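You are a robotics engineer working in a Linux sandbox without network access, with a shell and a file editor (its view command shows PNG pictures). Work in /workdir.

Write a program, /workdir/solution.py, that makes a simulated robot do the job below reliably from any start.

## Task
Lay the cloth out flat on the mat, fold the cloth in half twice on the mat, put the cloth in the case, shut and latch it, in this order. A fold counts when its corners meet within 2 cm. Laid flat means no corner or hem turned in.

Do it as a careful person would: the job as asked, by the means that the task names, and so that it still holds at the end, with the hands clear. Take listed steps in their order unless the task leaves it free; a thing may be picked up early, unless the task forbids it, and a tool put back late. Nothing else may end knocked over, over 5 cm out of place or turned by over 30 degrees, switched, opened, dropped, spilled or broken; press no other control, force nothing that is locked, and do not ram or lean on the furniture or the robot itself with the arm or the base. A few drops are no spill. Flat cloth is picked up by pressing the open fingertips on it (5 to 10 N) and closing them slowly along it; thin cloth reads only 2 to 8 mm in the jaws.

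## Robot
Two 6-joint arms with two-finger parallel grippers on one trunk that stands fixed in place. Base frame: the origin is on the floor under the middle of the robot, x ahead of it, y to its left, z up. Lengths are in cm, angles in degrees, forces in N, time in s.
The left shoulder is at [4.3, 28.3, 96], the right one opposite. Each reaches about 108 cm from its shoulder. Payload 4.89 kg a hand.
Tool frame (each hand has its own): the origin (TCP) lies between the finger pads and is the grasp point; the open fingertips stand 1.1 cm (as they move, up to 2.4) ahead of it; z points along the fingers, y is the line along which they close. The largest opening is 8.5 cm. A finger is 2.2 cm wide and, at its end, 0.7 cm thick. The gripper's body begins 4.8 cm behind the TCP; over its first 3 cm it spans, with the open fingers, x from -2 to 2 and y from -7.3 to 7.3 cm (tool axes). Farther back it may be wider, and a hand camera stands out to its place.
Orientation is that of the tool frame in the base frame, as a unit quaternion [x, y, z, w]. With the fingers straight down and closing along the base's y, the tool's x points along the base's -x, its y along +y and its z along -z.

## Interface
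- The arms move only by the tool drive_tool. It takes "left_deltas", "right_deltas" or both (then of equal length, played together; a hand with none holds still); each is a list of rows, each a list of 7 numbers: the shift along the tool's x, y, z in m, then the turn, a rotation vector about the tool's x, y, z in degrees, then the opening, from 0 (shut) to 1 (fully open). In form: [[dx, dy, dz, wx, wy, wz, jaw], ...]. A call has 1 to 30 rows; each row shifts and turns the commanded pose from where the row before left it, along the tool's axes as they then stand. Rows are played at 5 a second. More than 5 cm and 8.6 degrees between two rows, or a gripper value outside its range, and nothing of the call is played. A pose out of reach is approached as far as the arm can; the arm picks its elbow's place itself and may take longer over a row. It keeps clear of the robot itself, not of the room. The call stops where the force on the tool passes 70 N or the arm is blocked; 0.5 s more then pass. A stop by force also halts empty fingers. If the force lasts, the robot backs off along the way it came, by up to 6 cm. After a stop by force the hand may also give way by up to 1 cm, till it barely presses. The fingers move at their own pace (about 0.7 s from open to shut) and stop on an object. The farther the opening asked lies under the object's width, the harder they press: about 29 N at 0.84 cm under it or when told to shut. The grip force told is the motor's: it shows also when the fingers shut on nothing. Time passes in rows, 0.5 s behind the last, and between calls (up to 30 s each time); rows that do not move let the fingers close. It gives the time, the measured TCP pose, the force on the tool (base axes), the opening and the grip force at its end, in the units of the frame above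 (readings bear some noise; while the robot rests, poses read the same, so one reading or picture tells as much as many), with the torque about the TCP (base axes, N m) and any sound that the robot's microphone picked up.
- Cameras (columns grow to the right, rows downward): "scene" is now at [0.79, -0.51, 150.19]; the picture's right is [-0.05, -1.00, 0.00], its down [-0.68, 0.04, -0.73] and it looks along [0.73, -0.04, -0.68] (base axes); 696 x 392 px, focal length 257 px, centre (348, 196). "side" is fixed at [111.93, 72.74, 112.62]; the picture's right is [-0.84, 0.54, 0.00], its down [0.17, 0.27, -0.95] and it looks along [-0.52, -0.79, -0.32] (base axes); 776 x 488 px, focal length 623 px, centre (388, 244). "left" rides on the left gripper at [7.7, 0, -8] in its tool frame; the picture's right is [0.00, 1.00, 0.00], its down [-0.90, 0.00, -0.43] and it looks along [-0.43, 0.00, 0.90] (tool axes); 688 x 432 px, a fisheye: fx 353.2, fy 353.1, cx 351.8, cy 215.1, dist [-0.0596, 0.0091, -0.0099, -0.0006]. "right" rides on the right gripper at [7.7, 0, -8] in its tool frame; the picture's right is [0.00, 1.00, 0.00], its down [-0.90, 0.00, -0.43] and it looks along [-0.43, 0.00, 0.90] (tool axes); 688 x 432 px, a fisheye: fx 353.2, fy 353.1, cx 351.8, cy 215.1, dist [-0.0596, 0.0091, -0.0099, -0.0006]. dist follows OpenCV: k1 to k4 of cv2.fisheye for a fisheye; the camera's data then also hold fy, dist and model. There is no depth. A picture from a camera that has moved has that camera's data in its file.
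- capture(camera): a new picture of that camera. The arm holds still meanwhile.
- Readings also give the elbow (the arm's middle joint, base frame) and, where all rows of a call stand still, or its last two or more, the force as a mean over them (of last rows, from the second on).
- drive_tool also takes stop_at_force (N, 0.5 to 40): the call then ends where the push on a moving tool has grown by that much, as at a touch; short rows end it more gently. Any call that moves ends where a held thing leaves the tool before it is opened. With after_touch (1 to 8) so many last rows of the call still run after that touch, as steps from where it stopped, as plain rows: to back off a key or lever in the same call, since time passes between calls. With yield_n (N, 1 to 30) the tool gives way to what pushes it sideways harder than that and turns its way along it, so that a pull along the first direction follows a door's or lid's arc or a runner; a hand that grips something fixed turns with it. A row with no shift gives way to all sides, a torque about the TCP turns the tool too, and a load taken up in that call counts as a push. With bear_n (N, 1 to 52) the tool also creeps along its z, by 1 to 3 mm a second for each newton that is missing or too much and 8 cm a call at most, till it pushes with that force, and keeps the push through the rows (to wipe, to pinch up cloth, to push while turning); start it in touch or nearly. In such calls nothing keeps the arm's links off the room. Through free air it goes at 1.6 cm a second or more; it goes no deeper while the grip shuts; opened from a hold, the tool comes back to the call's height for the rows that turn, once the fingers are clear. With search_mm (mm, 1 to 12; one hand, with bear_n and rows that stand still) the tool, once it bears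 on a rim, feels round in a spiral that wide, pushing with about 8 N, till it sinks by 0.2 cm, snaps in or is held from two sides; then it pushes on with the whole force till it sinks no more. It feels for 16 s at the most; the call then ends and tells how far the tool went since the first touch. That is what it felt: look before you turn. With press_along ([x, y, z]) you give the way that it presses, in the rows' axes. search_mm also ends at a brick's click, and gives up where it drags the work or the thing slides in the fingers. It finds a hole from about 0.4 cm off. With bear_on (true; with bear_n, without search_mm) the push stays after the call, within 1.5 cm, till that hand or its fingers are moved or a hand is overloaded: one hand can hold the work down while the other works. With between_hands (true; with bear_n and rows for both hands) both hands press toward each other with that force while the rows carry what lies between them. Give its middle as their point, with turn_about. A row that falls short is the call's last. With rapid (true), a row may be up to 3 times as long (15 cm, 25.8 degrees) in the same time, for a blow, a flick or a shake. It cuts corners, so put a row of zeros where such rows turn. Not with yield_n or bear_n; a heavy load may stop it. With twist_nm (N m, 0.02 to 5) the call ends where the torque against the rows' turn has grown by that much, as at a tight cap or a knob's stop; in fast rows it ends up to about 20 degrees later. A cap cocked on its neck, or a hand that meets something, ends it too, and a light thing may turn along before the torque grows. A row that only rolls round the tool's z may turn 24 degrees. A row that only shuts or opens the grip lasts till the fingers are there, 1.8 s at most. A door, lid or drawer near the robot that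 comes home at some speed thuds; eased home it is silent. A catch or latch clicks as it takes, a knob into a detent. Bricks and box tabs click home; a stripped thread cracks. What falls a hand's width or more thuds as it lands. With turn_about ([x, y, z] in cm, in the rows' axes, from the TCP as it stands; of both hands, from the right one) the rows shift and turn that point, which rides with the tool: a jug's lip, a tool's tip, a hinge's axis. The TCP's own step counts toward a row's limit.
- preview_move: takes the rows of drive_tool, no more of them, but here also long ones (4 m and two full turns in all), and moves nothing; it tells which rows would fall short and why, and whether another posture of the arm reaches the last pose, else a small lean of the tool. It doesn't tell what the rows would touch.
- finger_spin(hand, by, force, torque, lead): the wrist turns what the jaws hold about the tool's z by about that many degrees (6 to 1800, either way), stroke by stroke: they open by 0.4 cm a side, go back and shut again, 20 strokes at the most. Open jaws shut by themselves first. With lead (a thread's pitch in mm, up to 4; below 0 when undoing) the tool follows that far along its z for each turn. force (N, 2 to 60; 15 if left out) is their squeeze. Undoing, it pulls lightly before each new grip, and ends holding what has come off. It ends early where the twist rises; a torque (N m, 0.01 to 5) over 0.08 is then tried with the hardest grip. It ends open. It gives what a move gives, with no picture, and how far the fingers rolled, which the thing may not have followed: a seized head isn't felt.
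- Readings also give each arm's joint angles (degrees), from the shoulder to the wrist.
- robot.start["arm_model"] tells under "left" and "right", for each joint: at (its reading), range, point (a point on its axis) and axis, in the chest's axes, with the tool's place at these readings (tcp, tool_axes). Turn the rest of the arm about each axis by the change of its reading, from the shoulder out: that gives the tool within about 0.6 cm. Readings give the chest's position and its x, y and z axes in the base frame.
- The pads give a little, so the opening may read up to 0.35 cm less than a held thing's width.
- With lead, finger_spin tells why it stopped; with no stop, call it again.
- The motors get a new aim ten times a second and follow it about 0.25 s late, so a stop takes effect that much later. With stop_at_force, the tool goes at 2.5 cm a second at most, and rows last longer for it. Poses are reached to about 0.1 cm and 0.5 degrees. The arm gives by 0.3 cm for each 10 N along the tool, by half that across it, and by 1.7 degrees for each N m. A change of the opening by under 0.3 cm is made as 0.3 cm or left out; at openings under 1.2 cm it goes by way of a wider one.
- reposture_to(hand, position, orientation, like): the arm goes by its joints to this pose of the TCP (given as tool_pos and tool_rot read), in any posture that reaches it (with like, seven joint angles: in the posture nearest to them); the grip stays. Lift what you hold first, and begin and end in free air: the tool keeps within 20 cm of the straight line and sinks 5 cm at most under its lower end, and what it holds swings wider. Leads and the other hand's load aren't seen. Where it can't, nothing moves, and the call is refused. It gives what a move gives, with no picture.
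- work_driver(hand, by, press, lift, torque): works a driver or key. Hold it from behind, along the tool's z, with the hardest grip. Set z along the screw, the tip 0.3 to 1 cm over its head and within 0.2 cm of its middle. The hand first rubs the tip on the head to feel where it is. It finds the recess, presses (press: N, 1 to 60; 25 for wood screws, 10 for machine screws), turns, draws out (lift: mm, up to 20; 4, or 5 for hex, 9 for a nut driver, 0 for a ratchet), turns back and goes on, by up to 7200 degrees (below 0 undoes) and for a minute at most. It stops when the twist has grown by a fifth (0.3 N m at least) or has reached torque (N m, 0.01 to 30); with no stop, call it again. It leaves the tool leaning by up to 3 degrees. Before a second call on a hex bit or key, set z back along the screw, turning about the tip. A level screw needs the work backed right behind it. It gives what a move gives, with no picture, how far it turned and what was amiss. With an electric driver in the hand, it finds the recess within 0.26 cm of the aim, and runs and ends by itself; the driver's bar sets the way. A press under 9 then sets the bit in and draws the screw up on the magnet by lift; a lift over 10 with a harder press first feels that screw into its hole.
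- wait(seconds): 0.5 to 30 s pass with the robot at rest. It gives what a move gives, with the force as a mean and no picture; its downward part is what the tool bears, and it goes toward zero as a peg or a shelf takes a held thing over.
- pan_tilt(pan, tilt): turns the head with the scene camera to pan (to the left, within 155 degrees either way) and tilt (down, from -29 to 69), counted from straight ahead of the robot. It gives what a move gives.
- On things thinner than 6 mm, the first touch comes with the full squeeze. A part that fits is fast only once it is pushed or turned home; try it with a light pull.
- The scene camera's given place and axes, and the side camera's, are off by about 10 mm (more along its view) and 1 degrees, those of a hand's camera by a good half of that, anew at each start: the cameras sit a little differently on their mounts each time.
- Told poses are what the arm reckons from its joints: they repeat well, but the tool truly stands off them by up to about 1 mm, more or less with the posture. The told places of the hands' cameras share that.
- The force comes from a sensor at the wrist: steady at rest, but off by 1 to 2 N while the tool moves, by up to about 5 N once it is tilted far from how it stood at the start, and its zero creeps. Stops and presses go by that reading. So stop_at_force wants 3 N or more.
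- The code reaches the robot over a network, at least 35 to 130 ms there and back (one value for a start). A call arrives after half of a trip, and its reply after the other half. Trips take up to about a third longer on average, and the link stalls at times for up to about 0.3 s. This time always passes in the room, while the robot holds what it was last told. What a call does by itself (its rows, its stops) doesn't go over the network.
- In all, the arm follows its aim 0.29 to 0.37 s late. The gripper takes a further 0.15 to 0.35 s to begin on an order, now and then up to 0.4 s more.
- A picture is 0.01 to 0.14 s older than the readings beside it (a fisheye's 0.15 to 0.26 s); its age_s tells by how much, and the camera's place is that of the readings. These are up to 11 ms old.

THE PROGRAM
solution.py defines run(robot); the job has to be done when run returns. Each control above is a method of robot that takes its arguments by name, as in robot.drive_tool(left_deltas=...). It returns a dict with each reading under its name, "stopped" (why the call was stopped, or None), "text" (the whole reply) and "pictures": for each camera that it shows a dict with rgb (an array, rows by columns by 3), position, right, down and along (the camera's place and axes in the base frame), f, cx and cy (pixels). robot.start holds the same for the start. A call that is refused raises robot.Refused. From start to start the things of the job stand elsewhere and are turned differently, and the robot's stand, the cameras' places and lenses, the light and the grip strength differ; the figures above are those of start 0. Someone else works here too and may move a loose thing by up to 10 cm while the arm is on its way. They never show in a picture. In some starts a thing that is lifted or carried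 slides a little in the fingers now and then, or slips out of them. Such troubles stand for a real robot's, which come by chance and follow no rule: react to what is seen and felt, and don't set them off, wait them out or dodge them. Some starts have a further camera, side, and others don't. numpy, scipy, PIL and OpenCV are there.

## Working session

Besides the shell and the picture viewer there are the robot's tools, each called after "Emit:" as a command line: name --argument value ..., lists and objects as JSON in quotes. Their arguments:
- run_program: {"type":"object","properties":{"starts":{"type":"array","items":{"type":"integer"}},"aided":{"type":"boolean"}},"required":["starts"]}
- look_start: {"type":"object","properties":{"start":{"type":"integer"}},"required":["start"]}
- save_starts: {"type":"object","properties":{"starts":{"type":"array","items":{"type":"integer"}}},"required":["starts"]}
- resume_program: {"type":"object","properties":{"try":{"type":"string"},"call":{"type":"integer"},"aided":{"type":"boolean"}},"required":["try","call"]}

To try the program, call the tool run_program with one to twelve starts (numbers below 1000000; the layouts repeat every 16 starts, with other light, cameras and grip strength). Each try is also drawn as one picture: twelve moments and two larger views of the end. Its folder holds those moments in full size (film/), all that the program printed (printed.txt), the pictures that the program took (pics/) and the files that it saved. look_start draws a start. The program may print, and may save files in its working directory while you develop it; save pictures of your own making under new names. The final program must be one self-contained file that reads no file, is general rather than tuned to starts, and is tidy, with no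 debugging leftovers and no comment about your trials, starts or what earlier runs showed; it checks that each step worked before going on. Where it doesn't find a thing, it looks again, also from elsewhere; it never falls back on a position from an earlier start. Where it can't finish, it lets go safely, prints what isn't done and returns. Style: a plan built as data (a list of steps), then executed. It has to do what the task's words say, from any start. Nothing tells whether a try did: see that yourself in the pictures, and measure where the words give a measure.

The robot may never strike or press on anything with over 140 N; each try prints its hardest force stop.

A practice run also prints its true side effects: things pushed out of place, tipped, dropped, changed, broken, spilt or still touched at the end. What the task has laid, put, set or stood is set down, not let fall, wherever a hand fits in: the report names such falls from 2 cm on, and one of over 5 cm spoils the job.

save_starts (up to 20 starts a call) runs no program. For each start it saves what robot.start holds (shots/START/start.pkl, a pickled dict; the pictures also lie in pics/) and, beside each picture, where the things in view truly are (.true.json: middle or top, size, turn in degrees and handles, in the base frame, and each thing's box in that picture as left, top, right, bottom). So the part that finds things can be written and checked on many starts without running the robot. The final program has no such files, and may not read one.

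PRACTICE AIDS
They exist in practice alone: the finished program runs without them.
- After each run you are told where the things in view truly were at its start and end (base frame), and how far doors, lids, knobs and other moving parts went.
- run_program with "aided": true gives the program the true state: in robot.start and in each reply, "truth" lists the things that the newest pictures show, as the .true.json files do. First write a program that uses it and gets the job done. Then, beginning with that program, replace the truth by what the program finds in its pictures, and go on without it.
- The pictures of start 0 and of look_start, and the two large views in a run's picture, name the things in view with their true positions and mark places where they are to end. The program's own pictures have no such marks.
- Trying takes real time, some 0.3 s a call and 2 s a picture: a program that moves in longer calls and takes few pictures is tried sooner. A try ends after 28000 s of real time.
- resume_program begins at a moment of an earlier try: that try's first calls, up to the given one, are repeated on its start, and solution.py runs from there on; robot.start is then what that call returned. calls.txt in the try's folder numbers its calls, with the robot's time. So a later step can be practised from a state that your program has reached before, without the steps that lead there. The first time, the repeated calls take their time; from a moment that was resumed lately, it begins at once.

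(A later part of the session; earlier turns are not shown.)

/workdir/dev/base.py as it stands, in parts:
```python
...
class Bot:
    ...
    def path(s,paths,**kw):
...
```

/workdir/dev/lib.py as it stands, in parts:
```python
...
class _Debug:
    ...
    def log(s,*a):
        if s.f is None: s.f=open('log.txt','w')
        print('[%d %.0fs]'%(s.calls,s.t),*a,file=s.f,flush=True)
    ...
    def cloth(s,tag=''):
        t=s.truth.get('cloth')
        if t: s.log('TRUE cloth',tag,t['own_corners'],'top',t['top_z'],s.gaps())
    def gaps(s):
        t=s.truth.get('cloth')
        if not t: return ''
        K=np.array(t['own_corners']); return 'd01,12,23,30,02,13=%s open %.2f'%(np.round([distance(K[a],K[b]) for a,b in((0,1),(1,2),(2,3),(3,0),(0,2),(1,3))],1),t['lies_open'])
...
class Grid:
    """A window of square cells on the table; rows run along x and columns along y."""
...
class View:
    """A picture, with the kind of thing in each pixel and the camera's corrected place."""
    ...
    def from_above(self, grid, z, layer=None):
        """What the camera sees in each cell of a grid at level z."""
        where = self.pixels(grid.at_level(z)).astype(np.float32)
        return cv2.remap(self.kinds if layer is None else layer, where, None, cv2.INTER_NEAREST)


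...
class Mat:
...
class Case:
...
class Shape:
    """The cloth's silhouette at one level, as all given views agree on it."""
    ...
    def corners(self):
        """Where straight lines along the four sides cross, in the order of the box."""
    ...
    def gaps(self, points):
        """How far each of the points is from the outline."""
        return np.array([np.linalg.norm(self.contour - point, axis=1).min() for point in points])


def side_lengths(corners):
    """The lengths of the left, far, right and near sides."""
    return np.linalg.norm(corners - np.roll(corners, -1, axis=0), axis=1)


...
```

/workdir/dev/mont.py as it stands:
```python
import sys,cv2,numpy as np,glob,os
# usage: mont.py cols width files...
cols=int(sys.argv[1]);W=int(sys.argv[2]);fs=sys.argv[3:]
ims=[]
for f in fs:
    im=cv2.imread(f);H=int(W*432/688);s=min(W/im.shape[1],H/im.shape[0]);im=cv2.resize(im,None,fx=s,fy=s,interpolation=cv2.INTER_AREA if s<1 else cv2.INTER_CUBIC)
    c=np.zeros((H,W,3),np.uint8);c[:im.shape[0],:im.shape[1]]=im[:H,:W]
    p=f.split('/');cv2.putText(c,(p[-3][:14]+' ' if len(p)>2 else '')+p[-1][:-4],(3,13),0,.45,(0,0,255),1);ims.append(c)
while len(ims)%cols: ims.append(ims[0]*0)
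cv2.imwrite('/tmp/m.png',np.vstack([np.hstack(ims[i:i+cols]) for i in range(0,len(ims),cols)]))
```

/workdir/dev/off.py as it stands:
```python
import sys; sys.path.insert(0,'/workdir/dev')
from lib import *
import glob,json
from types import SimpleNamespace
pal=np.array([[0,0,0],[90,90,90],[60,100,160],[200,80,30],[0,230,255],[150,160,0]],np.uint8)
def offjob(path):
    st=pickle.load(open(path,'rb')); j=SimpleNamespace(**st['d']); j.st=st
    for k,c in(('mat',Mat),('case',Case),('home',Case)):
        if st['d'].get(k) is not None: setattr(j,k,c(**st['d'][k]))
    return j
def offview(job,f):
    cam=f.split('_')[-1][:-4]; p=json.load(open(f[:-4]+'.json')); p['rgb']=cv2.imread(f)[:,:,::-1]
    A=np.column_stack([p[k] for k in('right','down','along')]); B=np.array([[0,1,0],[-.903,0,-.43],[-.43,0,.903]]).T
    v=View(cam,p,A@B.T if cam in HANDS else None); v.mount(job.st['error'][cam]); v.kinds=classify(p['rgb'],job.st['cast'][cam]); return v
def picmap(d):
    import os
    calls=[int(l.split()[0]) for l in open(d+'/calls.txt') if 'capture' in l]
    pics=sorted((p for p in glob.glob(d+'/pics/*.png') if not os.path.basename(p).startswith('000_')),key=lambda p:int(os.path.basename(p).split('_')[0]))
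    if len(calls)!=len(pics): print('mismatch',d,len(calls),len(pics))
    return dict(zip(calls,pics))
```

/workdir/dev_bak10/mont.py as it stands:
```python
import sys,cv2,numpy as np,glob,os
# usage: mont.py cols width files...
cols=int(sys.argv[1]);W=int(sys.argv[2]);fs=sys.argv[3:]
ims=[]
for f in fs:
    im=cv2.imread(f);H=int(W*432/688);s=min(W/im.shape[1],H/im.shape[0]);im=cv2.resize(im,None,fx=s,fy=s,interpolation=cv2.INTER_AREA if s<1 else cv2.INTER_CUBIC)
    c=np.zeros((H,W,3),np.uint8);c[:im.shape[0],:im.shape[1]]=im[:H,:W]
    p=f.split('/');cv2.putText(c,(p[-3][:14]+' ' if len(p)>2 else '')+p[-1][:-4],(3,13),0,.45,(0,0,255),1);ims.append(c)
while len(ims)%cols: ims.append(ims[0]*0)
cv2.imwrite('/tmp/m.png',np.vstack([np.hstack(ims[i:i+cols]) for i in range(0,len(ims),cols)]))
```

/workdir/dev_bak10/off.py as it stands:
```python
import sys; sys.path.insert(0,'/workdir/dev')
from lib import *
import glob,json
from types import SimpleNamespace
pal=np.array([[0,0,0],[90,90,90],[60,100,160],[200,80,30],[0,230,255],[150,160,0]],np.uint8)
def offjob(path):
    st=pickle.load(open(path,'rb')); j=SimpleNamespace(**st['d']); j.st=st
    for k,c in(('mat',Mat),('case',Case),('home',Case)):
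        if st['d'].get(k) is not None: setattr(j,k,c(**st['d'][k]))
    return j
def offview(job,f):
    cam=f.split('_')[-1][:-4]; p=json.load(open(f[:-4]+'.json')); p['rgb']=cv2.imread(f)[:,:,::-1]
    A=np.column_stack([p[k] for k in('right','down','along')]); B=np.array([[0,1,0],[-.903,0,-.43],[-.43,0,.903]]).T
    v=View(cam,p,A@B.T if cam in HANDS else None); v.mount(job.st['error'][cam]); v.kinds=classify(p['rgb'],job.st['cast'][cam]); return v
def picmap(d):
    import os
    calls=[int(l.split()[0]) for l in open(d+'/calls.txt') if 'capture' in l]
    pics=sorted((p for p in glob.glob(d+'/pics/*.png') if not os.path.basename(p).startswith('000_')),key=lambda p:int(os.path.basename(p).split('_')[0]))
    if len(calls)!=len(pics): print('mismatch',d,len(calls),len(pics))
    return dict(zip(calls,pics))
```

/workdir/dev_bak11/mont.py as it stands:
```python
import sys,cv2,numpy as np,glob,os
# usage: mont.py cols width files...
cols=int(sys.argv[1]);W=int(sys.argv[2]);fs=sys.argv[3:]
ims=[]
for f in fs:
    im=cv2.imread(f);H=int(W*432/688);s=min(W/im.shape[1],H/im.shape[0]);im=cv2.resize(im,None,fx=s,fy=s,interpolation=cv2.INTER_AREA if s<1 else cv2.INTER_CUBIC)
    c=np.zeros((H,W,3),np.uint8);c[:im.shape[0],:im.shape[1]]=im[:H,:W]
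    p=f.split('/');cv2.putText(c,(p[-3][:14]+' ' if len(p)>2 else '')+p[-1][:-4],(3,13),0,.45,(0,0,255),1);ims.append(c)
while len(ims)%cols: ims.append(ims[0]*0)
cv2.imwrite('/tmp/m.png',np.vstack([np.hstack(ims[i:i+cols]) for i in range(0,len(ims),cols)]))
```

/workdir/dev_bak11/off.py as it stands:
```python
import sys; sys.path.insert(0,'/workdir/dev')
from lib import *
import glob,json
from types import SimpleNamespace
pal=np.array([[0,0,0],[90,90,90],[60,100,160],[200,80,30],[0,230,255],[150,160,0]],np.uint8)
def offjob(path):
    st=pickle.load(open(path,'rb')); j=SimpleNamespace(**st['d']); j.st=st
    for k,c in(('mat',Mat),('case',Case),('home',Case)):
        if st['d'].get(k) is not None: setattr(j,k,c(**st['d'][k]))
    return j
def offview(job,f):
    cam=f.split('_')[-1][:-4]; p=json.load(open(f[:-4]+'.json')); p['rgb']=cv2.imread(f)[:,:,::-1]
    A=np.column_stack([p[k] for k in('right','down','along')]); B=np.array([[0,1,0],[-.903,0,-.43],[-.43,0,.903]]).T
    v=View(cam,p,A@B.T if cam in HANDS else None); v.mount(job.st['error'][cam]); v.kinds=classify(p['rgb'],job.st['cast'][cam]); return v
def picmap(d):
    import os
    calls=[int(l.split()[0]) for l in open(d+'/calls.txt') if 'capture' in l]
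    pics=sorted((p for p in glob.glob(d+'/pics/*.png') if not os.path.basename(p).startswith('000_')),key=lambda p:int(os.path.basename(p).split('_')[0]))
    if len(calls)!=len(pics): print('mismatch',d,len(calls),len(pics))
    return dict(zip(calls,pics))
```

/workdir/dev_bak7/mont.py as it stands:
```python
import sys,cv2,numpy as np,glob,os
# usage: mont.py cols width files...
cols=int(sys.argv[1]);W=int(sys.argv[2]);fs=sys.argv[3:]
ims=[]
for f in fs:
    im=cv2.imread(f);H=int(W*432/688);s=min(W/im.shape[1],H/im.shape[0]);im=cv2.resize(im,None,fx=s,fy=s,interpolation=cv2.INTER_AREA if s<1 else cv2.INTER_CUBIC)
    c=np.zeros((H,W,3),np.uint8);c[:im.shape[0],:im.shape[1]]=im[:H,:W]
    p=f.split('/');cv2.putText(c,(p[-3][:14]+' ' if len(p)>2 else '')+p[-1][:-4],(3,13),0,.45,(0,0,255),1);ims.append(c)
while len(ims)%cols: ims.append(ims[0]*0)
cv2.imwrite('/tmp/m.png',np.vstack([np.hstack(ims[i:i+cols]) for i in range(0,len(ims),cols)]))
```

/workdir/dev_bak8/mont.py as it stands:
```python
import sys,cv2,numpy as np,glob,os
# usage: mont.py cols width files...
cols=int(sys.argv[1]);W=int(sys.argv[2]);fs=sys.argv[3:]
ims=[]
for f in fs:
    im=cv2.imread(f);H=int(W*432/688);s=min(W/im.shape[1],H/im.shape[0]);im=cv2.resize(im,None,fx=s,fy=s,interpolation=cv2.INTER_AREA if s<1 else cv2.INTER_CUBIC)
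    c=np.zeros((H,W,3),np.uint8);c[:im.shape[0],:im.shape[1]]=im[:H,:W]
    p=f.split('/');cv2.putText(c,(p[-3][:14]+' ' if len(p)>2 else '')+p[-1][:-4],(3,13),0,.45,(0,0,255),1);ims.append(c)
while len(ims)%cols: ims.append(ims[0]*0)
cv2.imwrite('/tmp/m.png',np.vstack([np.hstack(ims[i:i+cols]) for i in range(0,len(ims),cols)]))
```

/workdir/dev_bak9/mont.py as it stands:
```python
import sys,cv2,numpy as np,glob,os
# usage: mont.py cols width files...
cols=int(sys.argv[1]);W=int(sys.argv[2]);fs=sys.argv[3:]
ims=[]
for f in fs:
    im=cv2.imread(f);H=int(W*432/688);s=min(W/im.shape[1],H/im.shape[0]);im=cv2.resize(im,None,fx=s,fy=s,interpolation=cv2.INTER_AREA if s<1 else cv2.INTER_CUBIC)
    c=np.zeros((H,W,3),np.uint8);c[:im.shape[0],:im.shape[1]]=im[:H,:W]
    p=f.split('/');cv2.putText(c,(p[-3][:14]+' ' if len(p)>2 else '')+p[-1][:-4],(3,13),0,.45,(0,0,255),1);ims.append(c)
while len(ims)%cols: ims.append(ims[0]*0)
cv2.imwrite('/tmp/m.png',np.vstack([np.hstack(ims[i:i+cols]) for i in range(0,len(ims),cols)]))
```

```bash
cd /workdir; grep "TRUE cloth look" runs/105_start128/log.txt | cut -c1-150 | tail -14;  grep "TRUE cloth look" runs/105_start133/log.txt | cut -c1-150 | tail -11; grep "left the tool\|passed its limit" runs/105_start128/log.txt runs/105_start133/log.txt runs/105_start131/log.txt| cut -c1-200; python3 dev/mont.py 6 320 $(ls runs/105_start128/d*_look.jpg | tail -14 | head -12) $(ls runs/105_start133/d*_look.jpg | tail -12)
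```

```text
[234 479s] TRUE cloth look [[68.2, -11.8, 74.6], [68.4, -11.9, 74.7], [67.9, -10.8, 74.3], [67.5, -11.0, 74.4]] top 75.5 d01,12,23,30,02,13=[0.2 1.3 0
[298 597s] TRUE cloth look [[82.7, -39.5, 74.6], [82.7, -39.7, 74.5], [83.7, -40.1, 75.0], [83.4, -39.3, 74.6]] top 76.3 d01,12,23,30,02,13=[0.2 1.2 0
[312 631s] TRUE cloth look [[69.5, -3.7, 74.3], [75.0, -2.1, 74.3], [86.0, 5.5, 74.3], [77.2, 4.6, 74.3]] top 81.3 d01,12,23,30,02,13=[ 5.7 13.4  8.8 
[330 674s] TRUE cloth look [[69.7, -4.3, 74.3], [74.8, -3.1, 74.3], [84.4, 4.3, 74.3], [77.2, 4.6, 74.3]] top 81.4 d01,12,23,30,02,13=[ 5.2 12.1  7.2 
[358 733s] TRUE cloth look [[71.2, -1.4, 74.3], [75.6, -4.7, 74.3], [86.0, 3.8, 75.1], [79.2, 10.4, 74.3]] top 82.1 d01,12,23,30,02,13=[ 5.5 13.5  9.5
[376 776s] TRUE cloth look [[71.9, 17.7, 74.3], [74.7, -3.0, 74.3], [87.3, 4.2, 74.4], [80.3, 16.8, 74.3]] top 82.6 d01,12,23,30,02,13=[20.9 14.5 14.4
[404 837s] TRUE cloth look [[75.2, 12.1, 76.0], [77.2, 8.0, 74.3], [87.2, 5.3, 74.2], [80.7, 18.8, 74.1]] top 79.9 d01,12,23,30,02,13=[ 4.9 10.4 15.  
[442 927s] TRUE cloth look [[78.0, 10.1, 75.9], [84.0, 4.0, 75.0], [87.4, 4.1, 74.3], [81.3, 17.4, 74.3]] top 80.2 d01,12,23,30,02,13=[ 8.6  3.5 14.6 
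[459 971s] TRUE cloth look [[72.5, 30.4, 76.7], [72.0, 9.1, 74.5], [84.4, 4.3, 74.3], [68.3, 8.7, 74.3]] top 78.2 d01,12,23,30,02,13=[21.4 13.3 16.7 2
[480 1018s] TRUE cloth look [[86.9, 1.8, 78.1], [74.3, 5.6, 74.3], [84.7, 5.8, 74.3], [71.0, 0.2, 74.3]] top 80.5 d01,12,23,30,02,13=[13.7 10.4 14.8 1
[497 1063s] TRUE cloth look [[74.2, 28.6, 76.7], [70.9, 8.5, 74.3], [86.3, 3.5, 74.7], [77.6, 9.2, 75.6]] top 78.1 d01,12,23,30,02,13=[20.5 16.2 10.4 
[528 1130s] TRUE cloth look [[82.4, -5.6, 75.1], [74.1, -1.7, 74.3], [84.6, 3.9, 74.3], [74.9, -3.5, 74.3]] top 78.6 d01,12,23,30,02,13=[ 9.2 11.9 12.
[556 1202s] TRUE cloth look [[89.3, 7.6, 74.2], [85.8, -3.3, 74.3], [85.2, 3.3, 74.3], [89.7, 0.7, 74.3]] top 79.2 d01,12,23,30,02,13=[11.4  6.6  5.2 
[574 1246s] TRUE cloth look [[84.8, -12.5, 74.3], [80.3, -0.5, 74.3], [86.7, 3.5, 74.2], [90.6, 6.7, 74.3]] top 81.4 d01,12,23,30,02,13=[12.8  7.5  5.
[326 679s] TRUE cloth look [[70.1, -13.7, 74.9], [96.1, -12.3, 74.3], [98.5, 13.1, 74.3], [70.7, 13.7, 74.3]] top 75.0 d01,12,23,30,02,13=[26.  25.5 2
[336 701s] TRUE cloth look [[71.6, -14.9, 74.7], [96.8, -14.0, 74.3], [99.7, 11.1, 74.3], [72.0, 12.8, 74.3]] top 76.3 d01,12,23,30,02,13=[25.2 25.3 2
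[396 811s] TRUE cloth look [[64.5, -14.2, 74.9], [91.3, -14.2, 74.3], [88.1, 13.0, 74.3], [61.5, 9.2, 72.7]] top 75.9 d01,12,23,30,02,13=[26.8 27.4 26
[414 848s] TRUE cloth look [[65.6, -12.7, 74.8], [89.2, -8.8, 74.3], [95.3, 7.1, 74.3], [74.6, 13.3, 74.3]] top 77.3 d01,12,23,30,02,13=[23.9 17.  21.
[432 886s] TRUE cloth look [[69.0, -4.9, 76.0], [89.8, -9.9, 74.3], [101.5, 2.6, 74.3], [91.6, 5.9, 74.3]] top 77.5 d01,12,23,30,02,13=[21.5 17.1 10.4
[450 928s] TRUE cloth look [[77.1, -9.7, 74.3], [90.0, -10.7, 74.3], [101.3, 2.6, 74.3], [87.5, 7.9, 74.3]] top 78.7 d01,12,23,30,02,13=[12.9 17.5 14.
[478 990s] TRUE cloth look [[77.1, -9.7, 74.3], [89.4, -11.6, 74.3], [100.6, 2.8, 74.3], [87.5, 7.9, 74.3]] top 78.2 d01,12,23,30,02,13=[12.4 18.2 14.
[506 1061s] TRUE cloth look [[71.0, -16.4, 74.3], [89.2, -11.5, 74.3], [97.2, 4.8, 75.2], [74.3, -1.6, 74.3]] top 78.0 d01,12,23,30,02,13=[18.8 18.2 2
[544 1144s] TRUE cloth look [[74.7, -21.6, 74.1], [88.0, -11.7, 74.3], [89.0, 2.8, 75.2], [68.2, -8.5, 74.1]] top 78.6 d01,12,23,30,02,13=[16.6 14.6 2
[562 1185s] TRUE cloth look [[90.5, -25.8, 74.1], [87.5, -11.0, 74.3], [82.5, 0.5, 75.0], [76.4, -23.2, 74.2]] top 78.2 d01,12,23,30,02,13=[15.1 12.6 
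[580 1226s] TRUE cloth look [[87.4, -24.6, 74.1], [88.0, -9.3, 74.3], [97.4, -0.9, 74.4], [76.2, -2.3, 74.3]] top 79.4 d01,12,23,30,02,13=[15.3 12.6 2
runs/105_start128/log.txt:[119 242s]   drive {'bear_n': 10, 'bear_on': True} l [  80.6    4.3   74.3 -134.7   -0.3    0. ] w2.44 F[ 0.9 -0.1  0.7] | r [ 88.  -16.9  75.7  90.1   0.1  22.5] w0.20 F[0.1
runs/105_start128/log.txt:[321 660s]   drive  l [ 85.8   2.9  96.2 -95.9   6.7  -3.5] w0.00 F[ 0.8 -0.1  0.1] | r [ 50.1 -47.1 109.    0.3   0.2  -0.1] w8.52 F[1.6 0.  0.7] stopped in row 8 (left hand
runs/105_start128/log.txt:[349 718s]   drive  l [ 80.6   2.1 101.1 -35.4   1.6  -0.7] w0.00 F[ 0.7  0.6 -0.1] | r [ 50.1 -47.1 109.3   0.3  -0.2  -0.2] w8.52 F[1.  0.4 0.4] stopped in row 9 (left hand
runs/105_start128/log.txt:[367 759s]   drive  l [ 80.8   5.6 103.2   4.6   1.2  -0.5] w0.04 F[0.6 0.4 0.5] | r [ 50.1 -47.  109.2   0.3  -0.2  -0.1] w8.52 F[1.2 0.2 0.3] stopped in row 11 (left hand):
runs/105_start128/log.txt:[395 822s]   drive  l [  77.5    7.8  104.1 -106.3    2.3   -2.1] w0.00 F[1.1 0.3 1. ] | r [ 49.9 -46.8 108.9  -0.2   0.5   0.1] w8.52 F[ 1.9 -0.2 -0.1] stopped in row 11 (le
runs/105_start128/log.txt:[433 912s]   drive  l [ 88.8   2.1  95.9 -56.2  10.7  -7.9] w0.00 F[1.6 0.3 0. ] | r [ 49.8 -46.9 109.1  -0.3  -0.3   0.3] w8.52 F[2.  0.2 0.2] stopped in row 7 (left hand): 
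runs/105_start128/log.txt:[467 989s]   drive  l [ 72.   26.5  83.1 -90.2   0.2  -0.5] w0.20 F[1.4 0.9 1.3] | r [83.   2.9 80.9 -5.5 11.2 -3.5] w0.00 F[0.3 1.7 0.7] stopped in row 7 (right hand): the f
runs/105_start128/log.txt:[467 989s] TROUBLE a hand did not get through (stopped in row 7 (right hand): the force on the tool passed its limit at 70 N (the readings are from after the stop); the comma
runs/105_start128/log.txt:[504 1079s]   drive  l [ 74.2  29.   75.7 -90.3   0.    0. ] w0.16 F[ 1.6 -0.4  0.4] | r [84.5  6.2 75.1 10.6  3.9  1.2] w0.00 F[1.7 0.4 1. ] stopped in row 2 (right hand): t
runs/105_start128/log.txt:[515 1102s]   drive  l [ 70.8  25.   87.6 -90.3   0.2   0.2] w0.16 F[1.9 0.3 0.3] | r [ 77.7   0.3  87.3 131.3   1.2  -0.8] w0.00 F[ 2.8  0.8 -0.2] stopped in row 7 (right ha
runs/105_start128/log.txt:[515 1102s] TROUBLE a hand did not get through (stopped in row 7 (right hand): the held thing left the tool; the commanded pose is now the measured one)
runs/105_start128/log.txt:[547 1186s]   drive  l [ 81.6   1.9 103.1   4.1   4.3  -2.7] w0.00 F[ 2.1 -0.1 -0.3] | r [ 50.  -47.  109.1   0.1   0.1   0.2] w8.52 F[ 1.3 -0.1  0.3] stopped in row 11 (left
runs/105_start128/log.txt:[565 1232s]   drive  l [ 81.7  -5.3 105.8 -65.2  12.7  -8.7] w0.04 F[ 1.2 -0.3  0.5] | r [ 50.1 -47.  109.1  -0.    0.   -0.1] w8.52 F[ 1.7 -0.2  1.1] stopped in row 12 (left
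runs/105_start133/log.txt:[130 259s]   drive  l [  78.1    0.3   75.2 -127.3   -0.1   -0.1] w0.00 F[-0.1  0.1 -0.2] | r [ 92.8 -12.3  75.7  90.1  -0.3  21.8] w0.19 F[ 0.4  1.  -0.2] stopped in row 2 (
runs/105_start133/log.txt:[140 290s]   drive  l [78.6  1.9 75.2  7.5 -0.   0.3] w0.00 F[-0.2  0.3 -0.3] | r [ 92.8 -12.3  75.7  90.1  -0.3  21.8] w0.19 F[ 0.9  0.4 -0.5] stopped in row 2 (left hand): 
runs/105_start133/log.txt:[288 609s]   drive  l [ 49.9  46.9 109.3   0.1  -0.2  -0.1] w8.51 F[-0.1 -0.1 -0.9] | r [ 94.7 -12.5  78.1  41.9   7.    4.2] w6.69 F[-0.3  0.5 -1.2] stopped in row 2 (right 
runs/105_start133/log.txt:[405 835s]   drive  l [ 85.    9.4 102.7 -81.6   3.8  -1.6] w0.00 F[ 0.2  0.7 -0.8] | r [ 49.9 -46.9 109.    0.   -0.1   0.3] w8.51 F[-0.2 -0.4 -0.7] stopped in row 10 (left 
runs/105_start133/log.txt:[423 873s]   drive  l [ 90.7   4.5 103.1 -86.2  12.5 -16.9] w0.00 F[0.3 1.  0.2] | r [ 50.  -47.  109.2   0.1  -0.1  -0.2] w8.51 F[0.1 0.2 0. ] stopped in row 10 (left hand):
runs/105_start133/log.txt:[441 915s]   drive  l [  71.8   -5.6   98.  -114.7   -0.    -0.2] w0.00 F[ 0.1  0.2 -1.2] | r [ 49.9 -47.  109.3  -0.    0.   -0.2] w8.51 F[-0.1  0.4 -0.3] stopped in row 8 (
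runs/105_start133/log.txt:[469 976s]   drive  l [ 88.3 -12.   85.3 -37.6  17.8 -13.6] w0.00 F[-0.1  0.5 -0.5] | r [ 50.  -47.  109.    0.1   0.1   0.2] w8.51 F[ 0.4  0.6 -0.4] stopped in row 4 (left h
runs/105_start133/log.txt:[497 1045s]   drive  l [ 77.2  -5.8 102.1  10.5   3.4  -2.4] w0.03 F[ 0.  -0.6 -1.2] | r [ 50.  -47.  109.1   0.1   0.    0. ] w8.51 F[0.1 0.2 0.5] stopped in row 10 (left ha
runs/105_start133/log.txt:[535 1128s]   drive  l [ 75.  -14.3 103.  -11.2   9.3  -7.4] w0.00 F[-0.4  0.4 -0.3] | r [ 49.9 -46.9 109.2  -0.    0.    0. ] w8.51 F[ 0.6 -0.3 -0.4] stopped in row 11 (left
runs/105_start133/log.txt:[553 1170s]   drive  l [ 79.5 -20.6 100.5 -17.4  23.3 -11.3] w0.00 F[ 0.5  0.7 -0.5] | r [ 50.1 -47.  109.2  -0.    0.    0. ] w8.51 F[-0.1  0.3 -0.2] stopped in row 9 (left 
runs/105_start133/log.txt:[571 1212s]   drive  l [ 80.4  -6.9 105.6 -66.8  11.   -7.3] w0.00 F[0.5 0.5 0. ] | r [ 50.1 -47.  109.2  -0.    0.    0. ] w8.51 F[-0.1  0.1 -0.2] stopped in row 12 (left ha
runs/105_start131/log.txt:[135 270s]   drive  l [ 72.   10.3  74.5 -75.2   0.2  -1. ] w0.00 F[-0.2 -0.3  0.1] | r [ 76.1  -5.4  74.3 105.   -0.6   1.2] w0.00 F[-0.6  0.   1. ] stopped in row 1 (right 
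runs/105_start131/log.txt:[135 270s] TROUBLE a hand did not get through (stopped in row 1 (right hand): the force on the tool passed its limit at 70 N (the readings are from after the stop); the comma
runs/105_start131/log.txt:[174 350s]   drive  l [ 49.9  47.  109.1  -0.1   0.    0. ] w8.52 F[ 0.1  0.2 -0.3] | r [ 90.  -12.1  78.   50.6  -0.1  -0. ] w6.52 F[-0.1  0.1 -0.7] stopped in row 2 (right 
```

View /tmp/m.png

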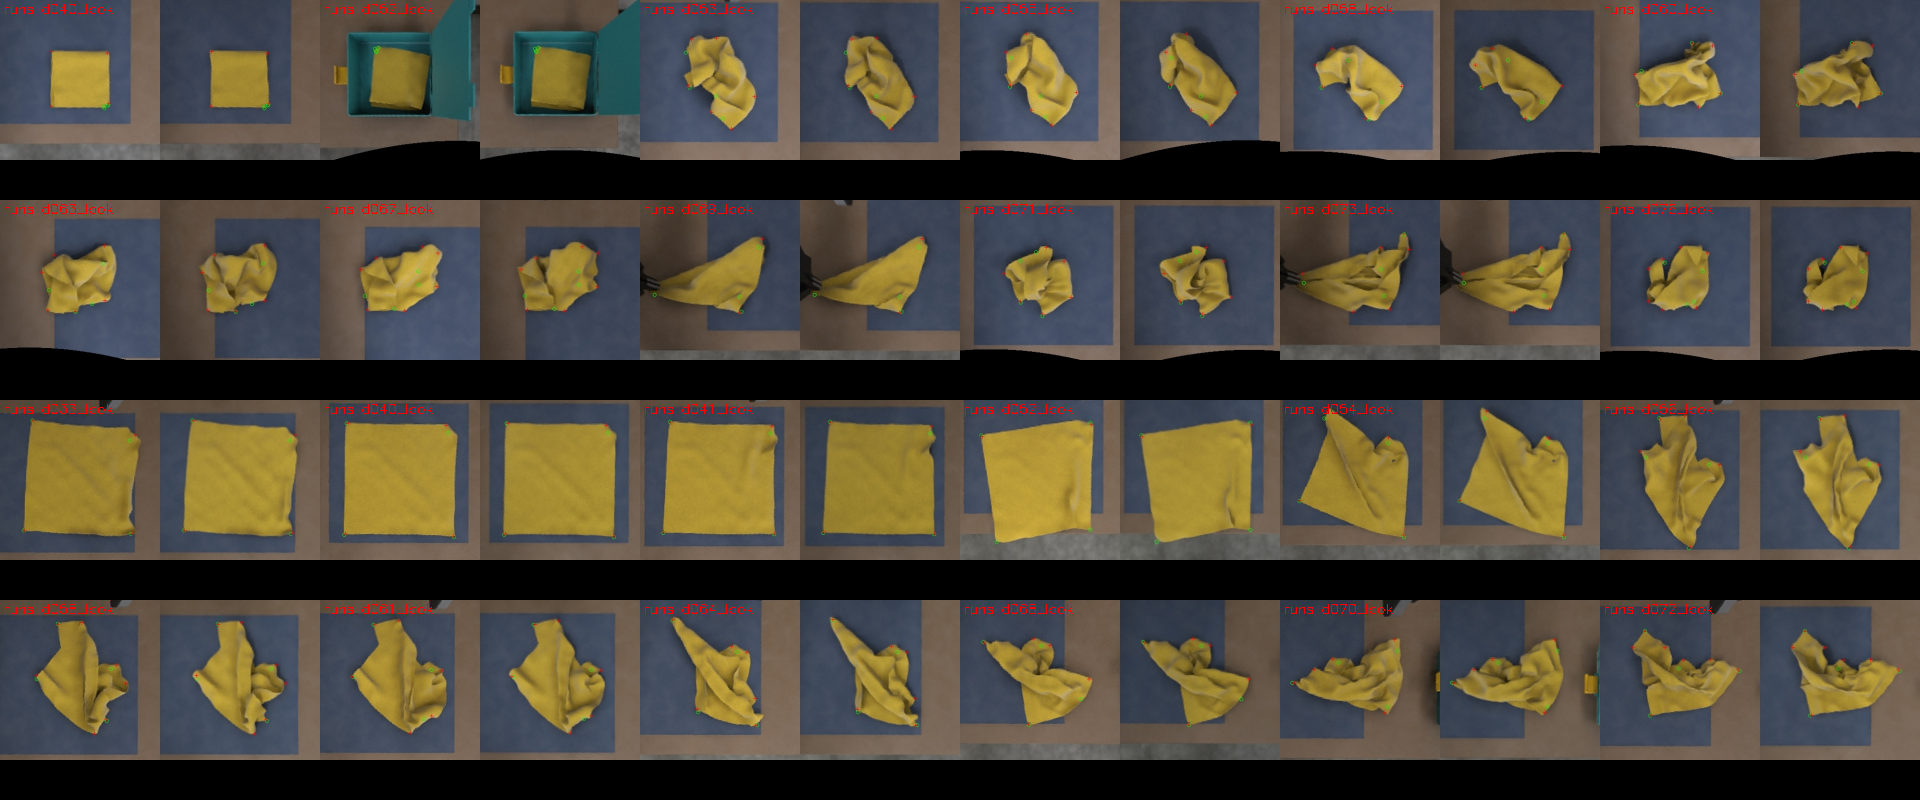

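```bash
cd /workdir; for d in runs/0[6-9]*_start* runs/1*_start*; do [ -f $d/log.txt ] || continue; n=$(grep -c "TROUBLE the cloth slipped" $d/log.txt); m=$(grep -c "passed its limit" $d/log.txt); [ $n -ge 1 -o $m -ge 1 ] && echo -n "${d#runs/}:s$n,f$m  "; done; echo; cat runs/0[6-9]*_start*/log.txt runs/1*_start*/log.txt | grep -c "GRIP"; cat runs/0[6-9]*_start*/log.txt runs/1*_start*/log.txt | grep -c "drive {'bear_n': 7} "; ls -d runs/0[6-9]*_start* runs/1*_start* | wc -l
python3 - <<'EOF'
import glob,re,numpy as np
rows=[]
for d in sorted(glob.glob('runs/0[6-9]*_start*')+glob.glob('runs/1*_start*')):
    try: L=open(d+'/log.txt').read().split('\n')
    except: continue
    step=''
    for i,l in enumerate(L):
        if 'STEP' in l: step=l.split('STEP')[1]
        if "'stop_at_force': 8.0" in l and ('room' in step or 'back' in step):
            P=[x for x in L[i-4:i+1] if 'drive' in x]
            f=lambda x:x.split('| r ')[1][:75]
            w=float(re.search(r' w([\d.]+)',f(P[-2]))[1])
            rows.append((w,d[5:],step,f(P[-3]),f(P[-2])))
print(len(rows), sum('back' in r[2] for r in rows))
for r in sorted(rows,reverse=True)[:8]: print(r)
for r in rows:
    if 'back' in r[2]: print(r[1],r[3],r[4])
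EOF
```

```text
075_start43:s1,f0  075_start47:s1,f0  079_start52:s0,f1  079_start60:s0,f1  079_start63:s1,f1  090_start50:s1,f0  090_start52:s1,f0  090_start55:s1,f0  090_start63:s1,f0  097_start65:s1,f1  102_start84:s0,f2  102_start85:s1,f0  102_start92:s1,f0  104_start113:s1,f0  104_start119:s1,f2  104_start124:s0,f2  105_start128:s7,f2  105_start131:s0,f2  105_start133:s8,f0  
1731
200
159
111 14
(0.89, '105_start135', ' put the case back', '[ 65.6 -41.7  79.   84.2   1.7  -1. ] w1.04 F[ 2.  -8.9  6.7]  ', '[ 65.5 -41.6  78.7  85.5   1.6   0.1] w0.89 F[ -9.7 -20.1  25.1]  ')
(0.49, '096_start61', ' make room on the mat', '[ 70.3 -48.7  78.6 -53.7  -1.   -0.5] w0.46 F[-0.2  0.1 -5.3]  ', '[ 66.8 -46.   78.6 -89.7  -0.6  -0.6] w0.49 F[-0.5 -0.7 -5.5]  ')
(0.49, '090_start61', ' make room on the mat', '[ 70.3 -48.8  78.4 -53.7  -0.5  -0.5] w0.46 F[-0.5 -0.5 -5.2]  ', '[ 66.7 -46.1  78.4 -89.7  -0.3  -0.5] w0.49 F[-0.3 -0.4 -5.3]  ')
(0.46, '079_start61', ' make room on the mat', '[ 70.1 -48.7  78.1 -54.3  -0.4  -0.2] w0.42 F[-0.1 -0.8 -5.3]  ', '[ 66.6 -46.   78.1 -90.   -0.3  -0.2] w0.46 F[-0.3  0.  -4.5]  ')
(0.44, '079_start63', ' make room on the mat', '[ 74.9 -23.2  77.7  45.2  -0.4   1.3] w0.32 F[-0.1  1.1 -4.5]  ', '[ 67.1 -54.1  78.5  90.2   0.3  -1.1] w0.44 F[-0.2  0.3 -5.3]  ')
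(0.43, '104_start112', ' make room on the mat', '[ 74.2 -41.7  77.7 -97.8  -0.8   0.2] w0.33 F[-0.2  0.5 -5.1]  ', '[ 66.9 -46.   78.  -90.3   0.6  -0.5] w0.43 F[-0.2 -0.2 -5.6]  ')
(0.42, '097_start69', ' make room on the mat', '[ 86.  -25.   77.8  97.7   1.   -0.3] w0.34 F[-1.1 -0.4 -5.8]  ', '[ 72.  -46.3  78.2 -89.2  -1.1   0.3] w0.42 F[-0.4 -1.3 -5.5]  ')
(0.42, '096_start61', ' put the case back', '[ 90.5 -26.2  78.4 115.3   1.   -0.2] w0.42 F[-0.7  0.  -4.1]  ', '[ 87.4 -19.9  78.3 151.4   0.7   0.1] w0.42 F[-1.7 -0.4 -4.3]  ')
089_start53 [ 72.2 -46.3  77.7 -90.2  -0.8   0.2] w0.32 F[-0.8  0.2 -5.9]   [ 86.2 -25.   78.3  97.9   0.8   0.1] w0.32 F[-0.7  0.5 -5.2]  
096_start48 [ 67.  -46.1  77.8 -90.9  -0.9   0.2] w0.31 F[-0.7  0.9 -6.4]   [ 74.3 -41.8  78.1 -98.1   0.7   0.1] w0.31 F[-0.3 -0.1 -6.5]  
096_start53 [ 72.3 -46.1  77.7 -90.5  -0.8   0.2] w0.32 F[-0.2 -0.4 -5.9]   [ 86.2 -25.1  78.4  97.9   0.9   0.3] w0.32 F[ 0.2 -1.  -5. ]  
096_start55 [ 85.5 -66.2  77.7 -90.6   0.9   0.2] w0.32 F[-1.4 -0.6 -5.8]   [ 65.4 -41.2  78.3  86.6  -1.1  -0.1] w0.32 F[-0.1 -0.2 -5.7]  
096_start56 [ 85.  -49.5  77.7  88.9   0.8   0.3] w0.32 F[ 0.   0.  -5.8]   [ 80.8 -46.7  78.1  -5.4  -0.8  -0.5] w0.32 F[ 0.1  0.1 -6.1]  
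096_start59 [ 67.1 -56.2  77.7 -90.6  -1.    0.2] w0.32 F[-0.3  0.5 -5.7]   [ 78.  -40.3  78.3 -32.6   1.   -0.3] w0.32 F[-0.5 -0.3 -5.7]  
096_start60 [ 67.4 -36.1  77.7 -89.2  -0.9   0.4] w0.32 F[ 0.2 -0.1 -5.6]   [ 83.7 -30.9  78.4  91.3   0.9  -0.1] w0.32 F[-0.2 -0.4 -5. ]  
096_start61 [ 90.5 -26.2  78.4 115.3   1.   -0.2] w0.42 F[-0.7  0.  -4.1]   [ 87.4 -19.9  78.3 151.4   0.7   0.1] w0.42 F[-1.7 -0.4 -4.3]  
096_start63 [ 67.3 -54.1  77.6  89.1  -0.8   0. ] w0.32 F[ 0.4 -0.1 -4.5]   [ 75.1 -23.2  78.   45.2   1.   -0.2] w0.39 F[-0.1 -0.7 -5.1]  
105_start131 [ 67.  -44.2  77.7  89.1  -0.7   0.4] w0.32 F[-0.7  0.1 -6.5]   [ 81.  -21.2  78.2  36.1   1.1  -0.4] w0.32 F[-0.3  0.  -6.3]  
105_start132 [ 66.6 -46.2  77.8 -91.6  -0.8   0.2] w0.31 F[ 0.   0.  -5.9]   [  78.1  -18.8   78.2 -109.1    1.1   -0.1] w0.31 F[-0.1 -0.3 -5.9]  
105_start135 [ 65.6 -41.7  79.   84.2   1.7  -1. ] w1.04 F[ 2.  -8.9  6.7]   [ 65.5 -41.6  78.7  85.5   1.6   0.1] w0.89 F[ -9.7 -20.1  25.1]  
105_start136 [ 85.5 -49.3  78.1  89.7   0.8   0.3] w0.32 F[-0.3 -0.2 -6.5]   [ 80.8 -46.6  77.9  -5.6  -0.6  -0.2] w0.32 F[-0.3 -0.4 -7.3]  
105_start138 [ 72.1 -51.4  77.7 -89.7  -0.8   0.2] w0.32 F[ 0.1 -0.2 -6.6]   [ 92.5 -34.3  78.4  49.2   1.1  -0.2] w0.32 F[-0.3 -0.6 -6.2]  
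```

```bash
cd /workdir; cat > /tmp/fv.py <<'EOF'
import sys; sys.path.insert(0,'/workdir/dev')
from off import *
import lib
def load(f):
    d=pickle.load(open(f,'rb')); job=SimpleNamespace(mat=Mat(**d['mat']),case=Case(**d['case']),side=d['side'],brink=d['brink'])
    views=[]
    for cam,pic,ta,pos,ax,kinds in d['views']:
        v=View(cam,pic,ta); v.position,v.axes,v.kinds=pos,ax,kinds; views.append(v)
    K=np.array(d['truth']['cloth']['own_corners'])
    if 'stowed' in f: s=Shape(job,views,Grid(job.case.centre,30,0.12),job.case.z+0.6)
    else: s=Shape(job,views,Grid(np.array(d['truth']['cloth']['centre'][:2]),30,0.12))
    return job,views,s,K
def spread(K): return max(np.linalg.norm(a-b) for a in K for b in K)
if __name__=='__main__':
    kind=sys.argv[1]; fs=sum((sorted(glob.glob('/workdir/runs/%s_start*/%s_*.pkl'%(r,kind))) for r in sys.argv[2].split(',')),[])
    ims=[]
    for f in fs:
        job,views,s,K=load(f); idx=3 if kind=='folded' else 1
        C=s.corners(); ex=side_lengths(C)-job.side/2; est=0.5+ex[[idx-1,idx]].mean()+1.3*s.gaps(C)[idx]
        if est<float(sys.argv[3]) and spread(K)<1.85: continue
        g=Grid(s.middle,19,0.06); z=job.mat.z+0.2 if kind=='folded' else job.case.z+0.6
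        v=views[-1] if kind=='folded' else views[0]
        im=v.from_above(g,z,np.ascontiguousarray(v.picture['rgb'][:,:,::-1])); im=np.clip(im*(200/np.percentile(im[...,2],95)),0,255).astype(np.uint8)
        px=lambda p:tuple(int(round(x)) for x in ((np.asarray(p[:2])-g.origin)/g.cell)[::-1])
        cv2.polylines(im,[np.array([px(p) for p in C])],True,(255,255,255),1)
        for p in K: cv2.circle(im,px(p),3,(0,0,255),1)
        im=np.ascontiguousarray(im[::-1,::-1]); cv2.putText(im,'%s e%.1f t%.1f'%(f.split('/')[3].replace('_start','/'),est,spread(K)),(3,14),0,.5,(255,255,255),1); ims.append(im)
    while len(ims)%6: ims.append(0*ims[0])
    cv2.imwrite('/tmp/m.png',np.vstack([np.hstack(ims[i:i+6]) for i in range(0,len(ims),6)]))
EOF
python3 /tmp/fv.py folded 103,104,105 1.8; cp /tmp/m.png /tmp/m1.png; python3 /tmp/fv.py stowed 103,104,105 1.65; grep -n "folded?" -B3 -A3 runs/105_start140/log.txt | cut -c1-200 | grep -v "view\|saved"; grep "flat?" runs/105_start140/log.txt | cut -c1-200
```

```text
356-[281 572s] TRUE cloth look [[69.0, -7.5, 74.3], [69.2, -7.6, 74.4], [69.2, -7.2, 74.3], [68.9, -7.1, 74.3]] top 75.4 d01,12,23,30,02,13=[0.2 0.4 0.3 0.4 0.4 0.6] open 0.27
357-[281 572s] area 201
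359:[281 572s] folded? [0.42 0.45 0.3  0.17] gaps [0.18 0.26 0.14 0.25] out 0.17 area 0.267
360-[281 572s] SPREAD 1.06 d01,12,23,30,02,13=[0.2 0.4 0.3 0.4 0.4 0.6] open 0.27
361-[281 572s] TROUBLE the corners do not meet on the mat
362-[282 576s]   drive  l [ 50.   47.1 109.3  -0.3  -0.3  -0.1] w8.53 F[-0.3  0.1  0.1] | r [ 70.3 -12.8 110.1  -0.1   0.1   0.2] w8.53 F[-0.9  0.2  0.2]  
--
593-[441 919s] TRUE cloth look [[67.2, -4.8, 74.4], [67.9, -5.4, 74.7], [67.9, -5.7, 74.7], [67.8, -4.8, 74.3]] top 76.3 d01,12,23,30,02,13=[1.  0.3 1.  0.6 1.2 0.7] open 0.26
594-[441 919s] area 205
596:[441 919s] folded? [0.14 0.4  0.37 1.06] gaps [0.23 0.15 0.37 1.  ] out 0.24 area 0.272
597-[441 919s] SPREAD 2.52 d01,12,23,30,02,13=[1.  0.3 1.  0.6 1.2 0.7] open 0.26
598-[441 919s] TROUBLE the corners do not meet on the mat
599-[442 924s]   drive  l [ 69.4  14.6 110.1  -0.3   0.3  -0. ] w8.53 F[-0.5  0.   0.1] | r [ 49.8 -46.9 109.2  -0.3   0.    0. ] w8.53 F[-0.6  0.3  0.7]  
[77 139s] flat? [17.8  12.44 20.29 14.77] [21.77 24.84] gaps [3.46 2.2  1.45 2.93] hem 2.79 over 25.5
[132 260s] flat? [22.87 25.26 22.06 13.98] [35.24 20.19] gaps [2.49 0.7  3.57 0.7 ] hem 1.82 over -4.0
[188 387s] flat? [22.67 26.76 24.52 26.94] [37.56 33.81] gaps [0.46 1.73 0.64 0.04] hem 1.38 over -1.7
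[221 451s] flat? [27.27 27.44 27.5  27.55] [38.99 38.62] gaps [0.3  0.18 0.42 0.15] hem 0.31 over -2.2
[283 580s] flat? [14.14 14.17 14.02 13.89] [19.79 19.96] gaps [0.18 0.26 0.14 0.25] hem 0.21 over 0.2
[348 734s] flat? [28.01 20.91 26.28 28.14] [34.99 37.72] gaps [0.77 0.74 0.79 1.22] hem 1.72 over -1.9
[381 798s] flat? [27.11 27.03 27.86 27.82] [39.63 38.  ] gaps [0.29 0.29 0.74 0.24] hem 0.47 over -1.9
[443 927s] flat? [13.86 14.13 14.1  14.79] [19.89 20.33] gaps [0.23 0.15 0.37 1.  ] hem 0.64 over -1.5
[498 1062s] flat? [20.87 28.14 32.18  6.16] [37.29 20.65] gaps [1.44 0.42 4.16 0.32] hem 10.07 over -2.8
[531 1126s] flat? [27.61 23.09 27.69 23.65] [35.1  37.27] gaps [0.2  0.41 0.89 0.43] hem 0.71 over -0.3
[591 1237s] flat? [28.65 24.82 24.41 21.79] [34.95 35.47] gaps [0.27 0.54 0.27 0.25] hem 3.06 over -1.4
```

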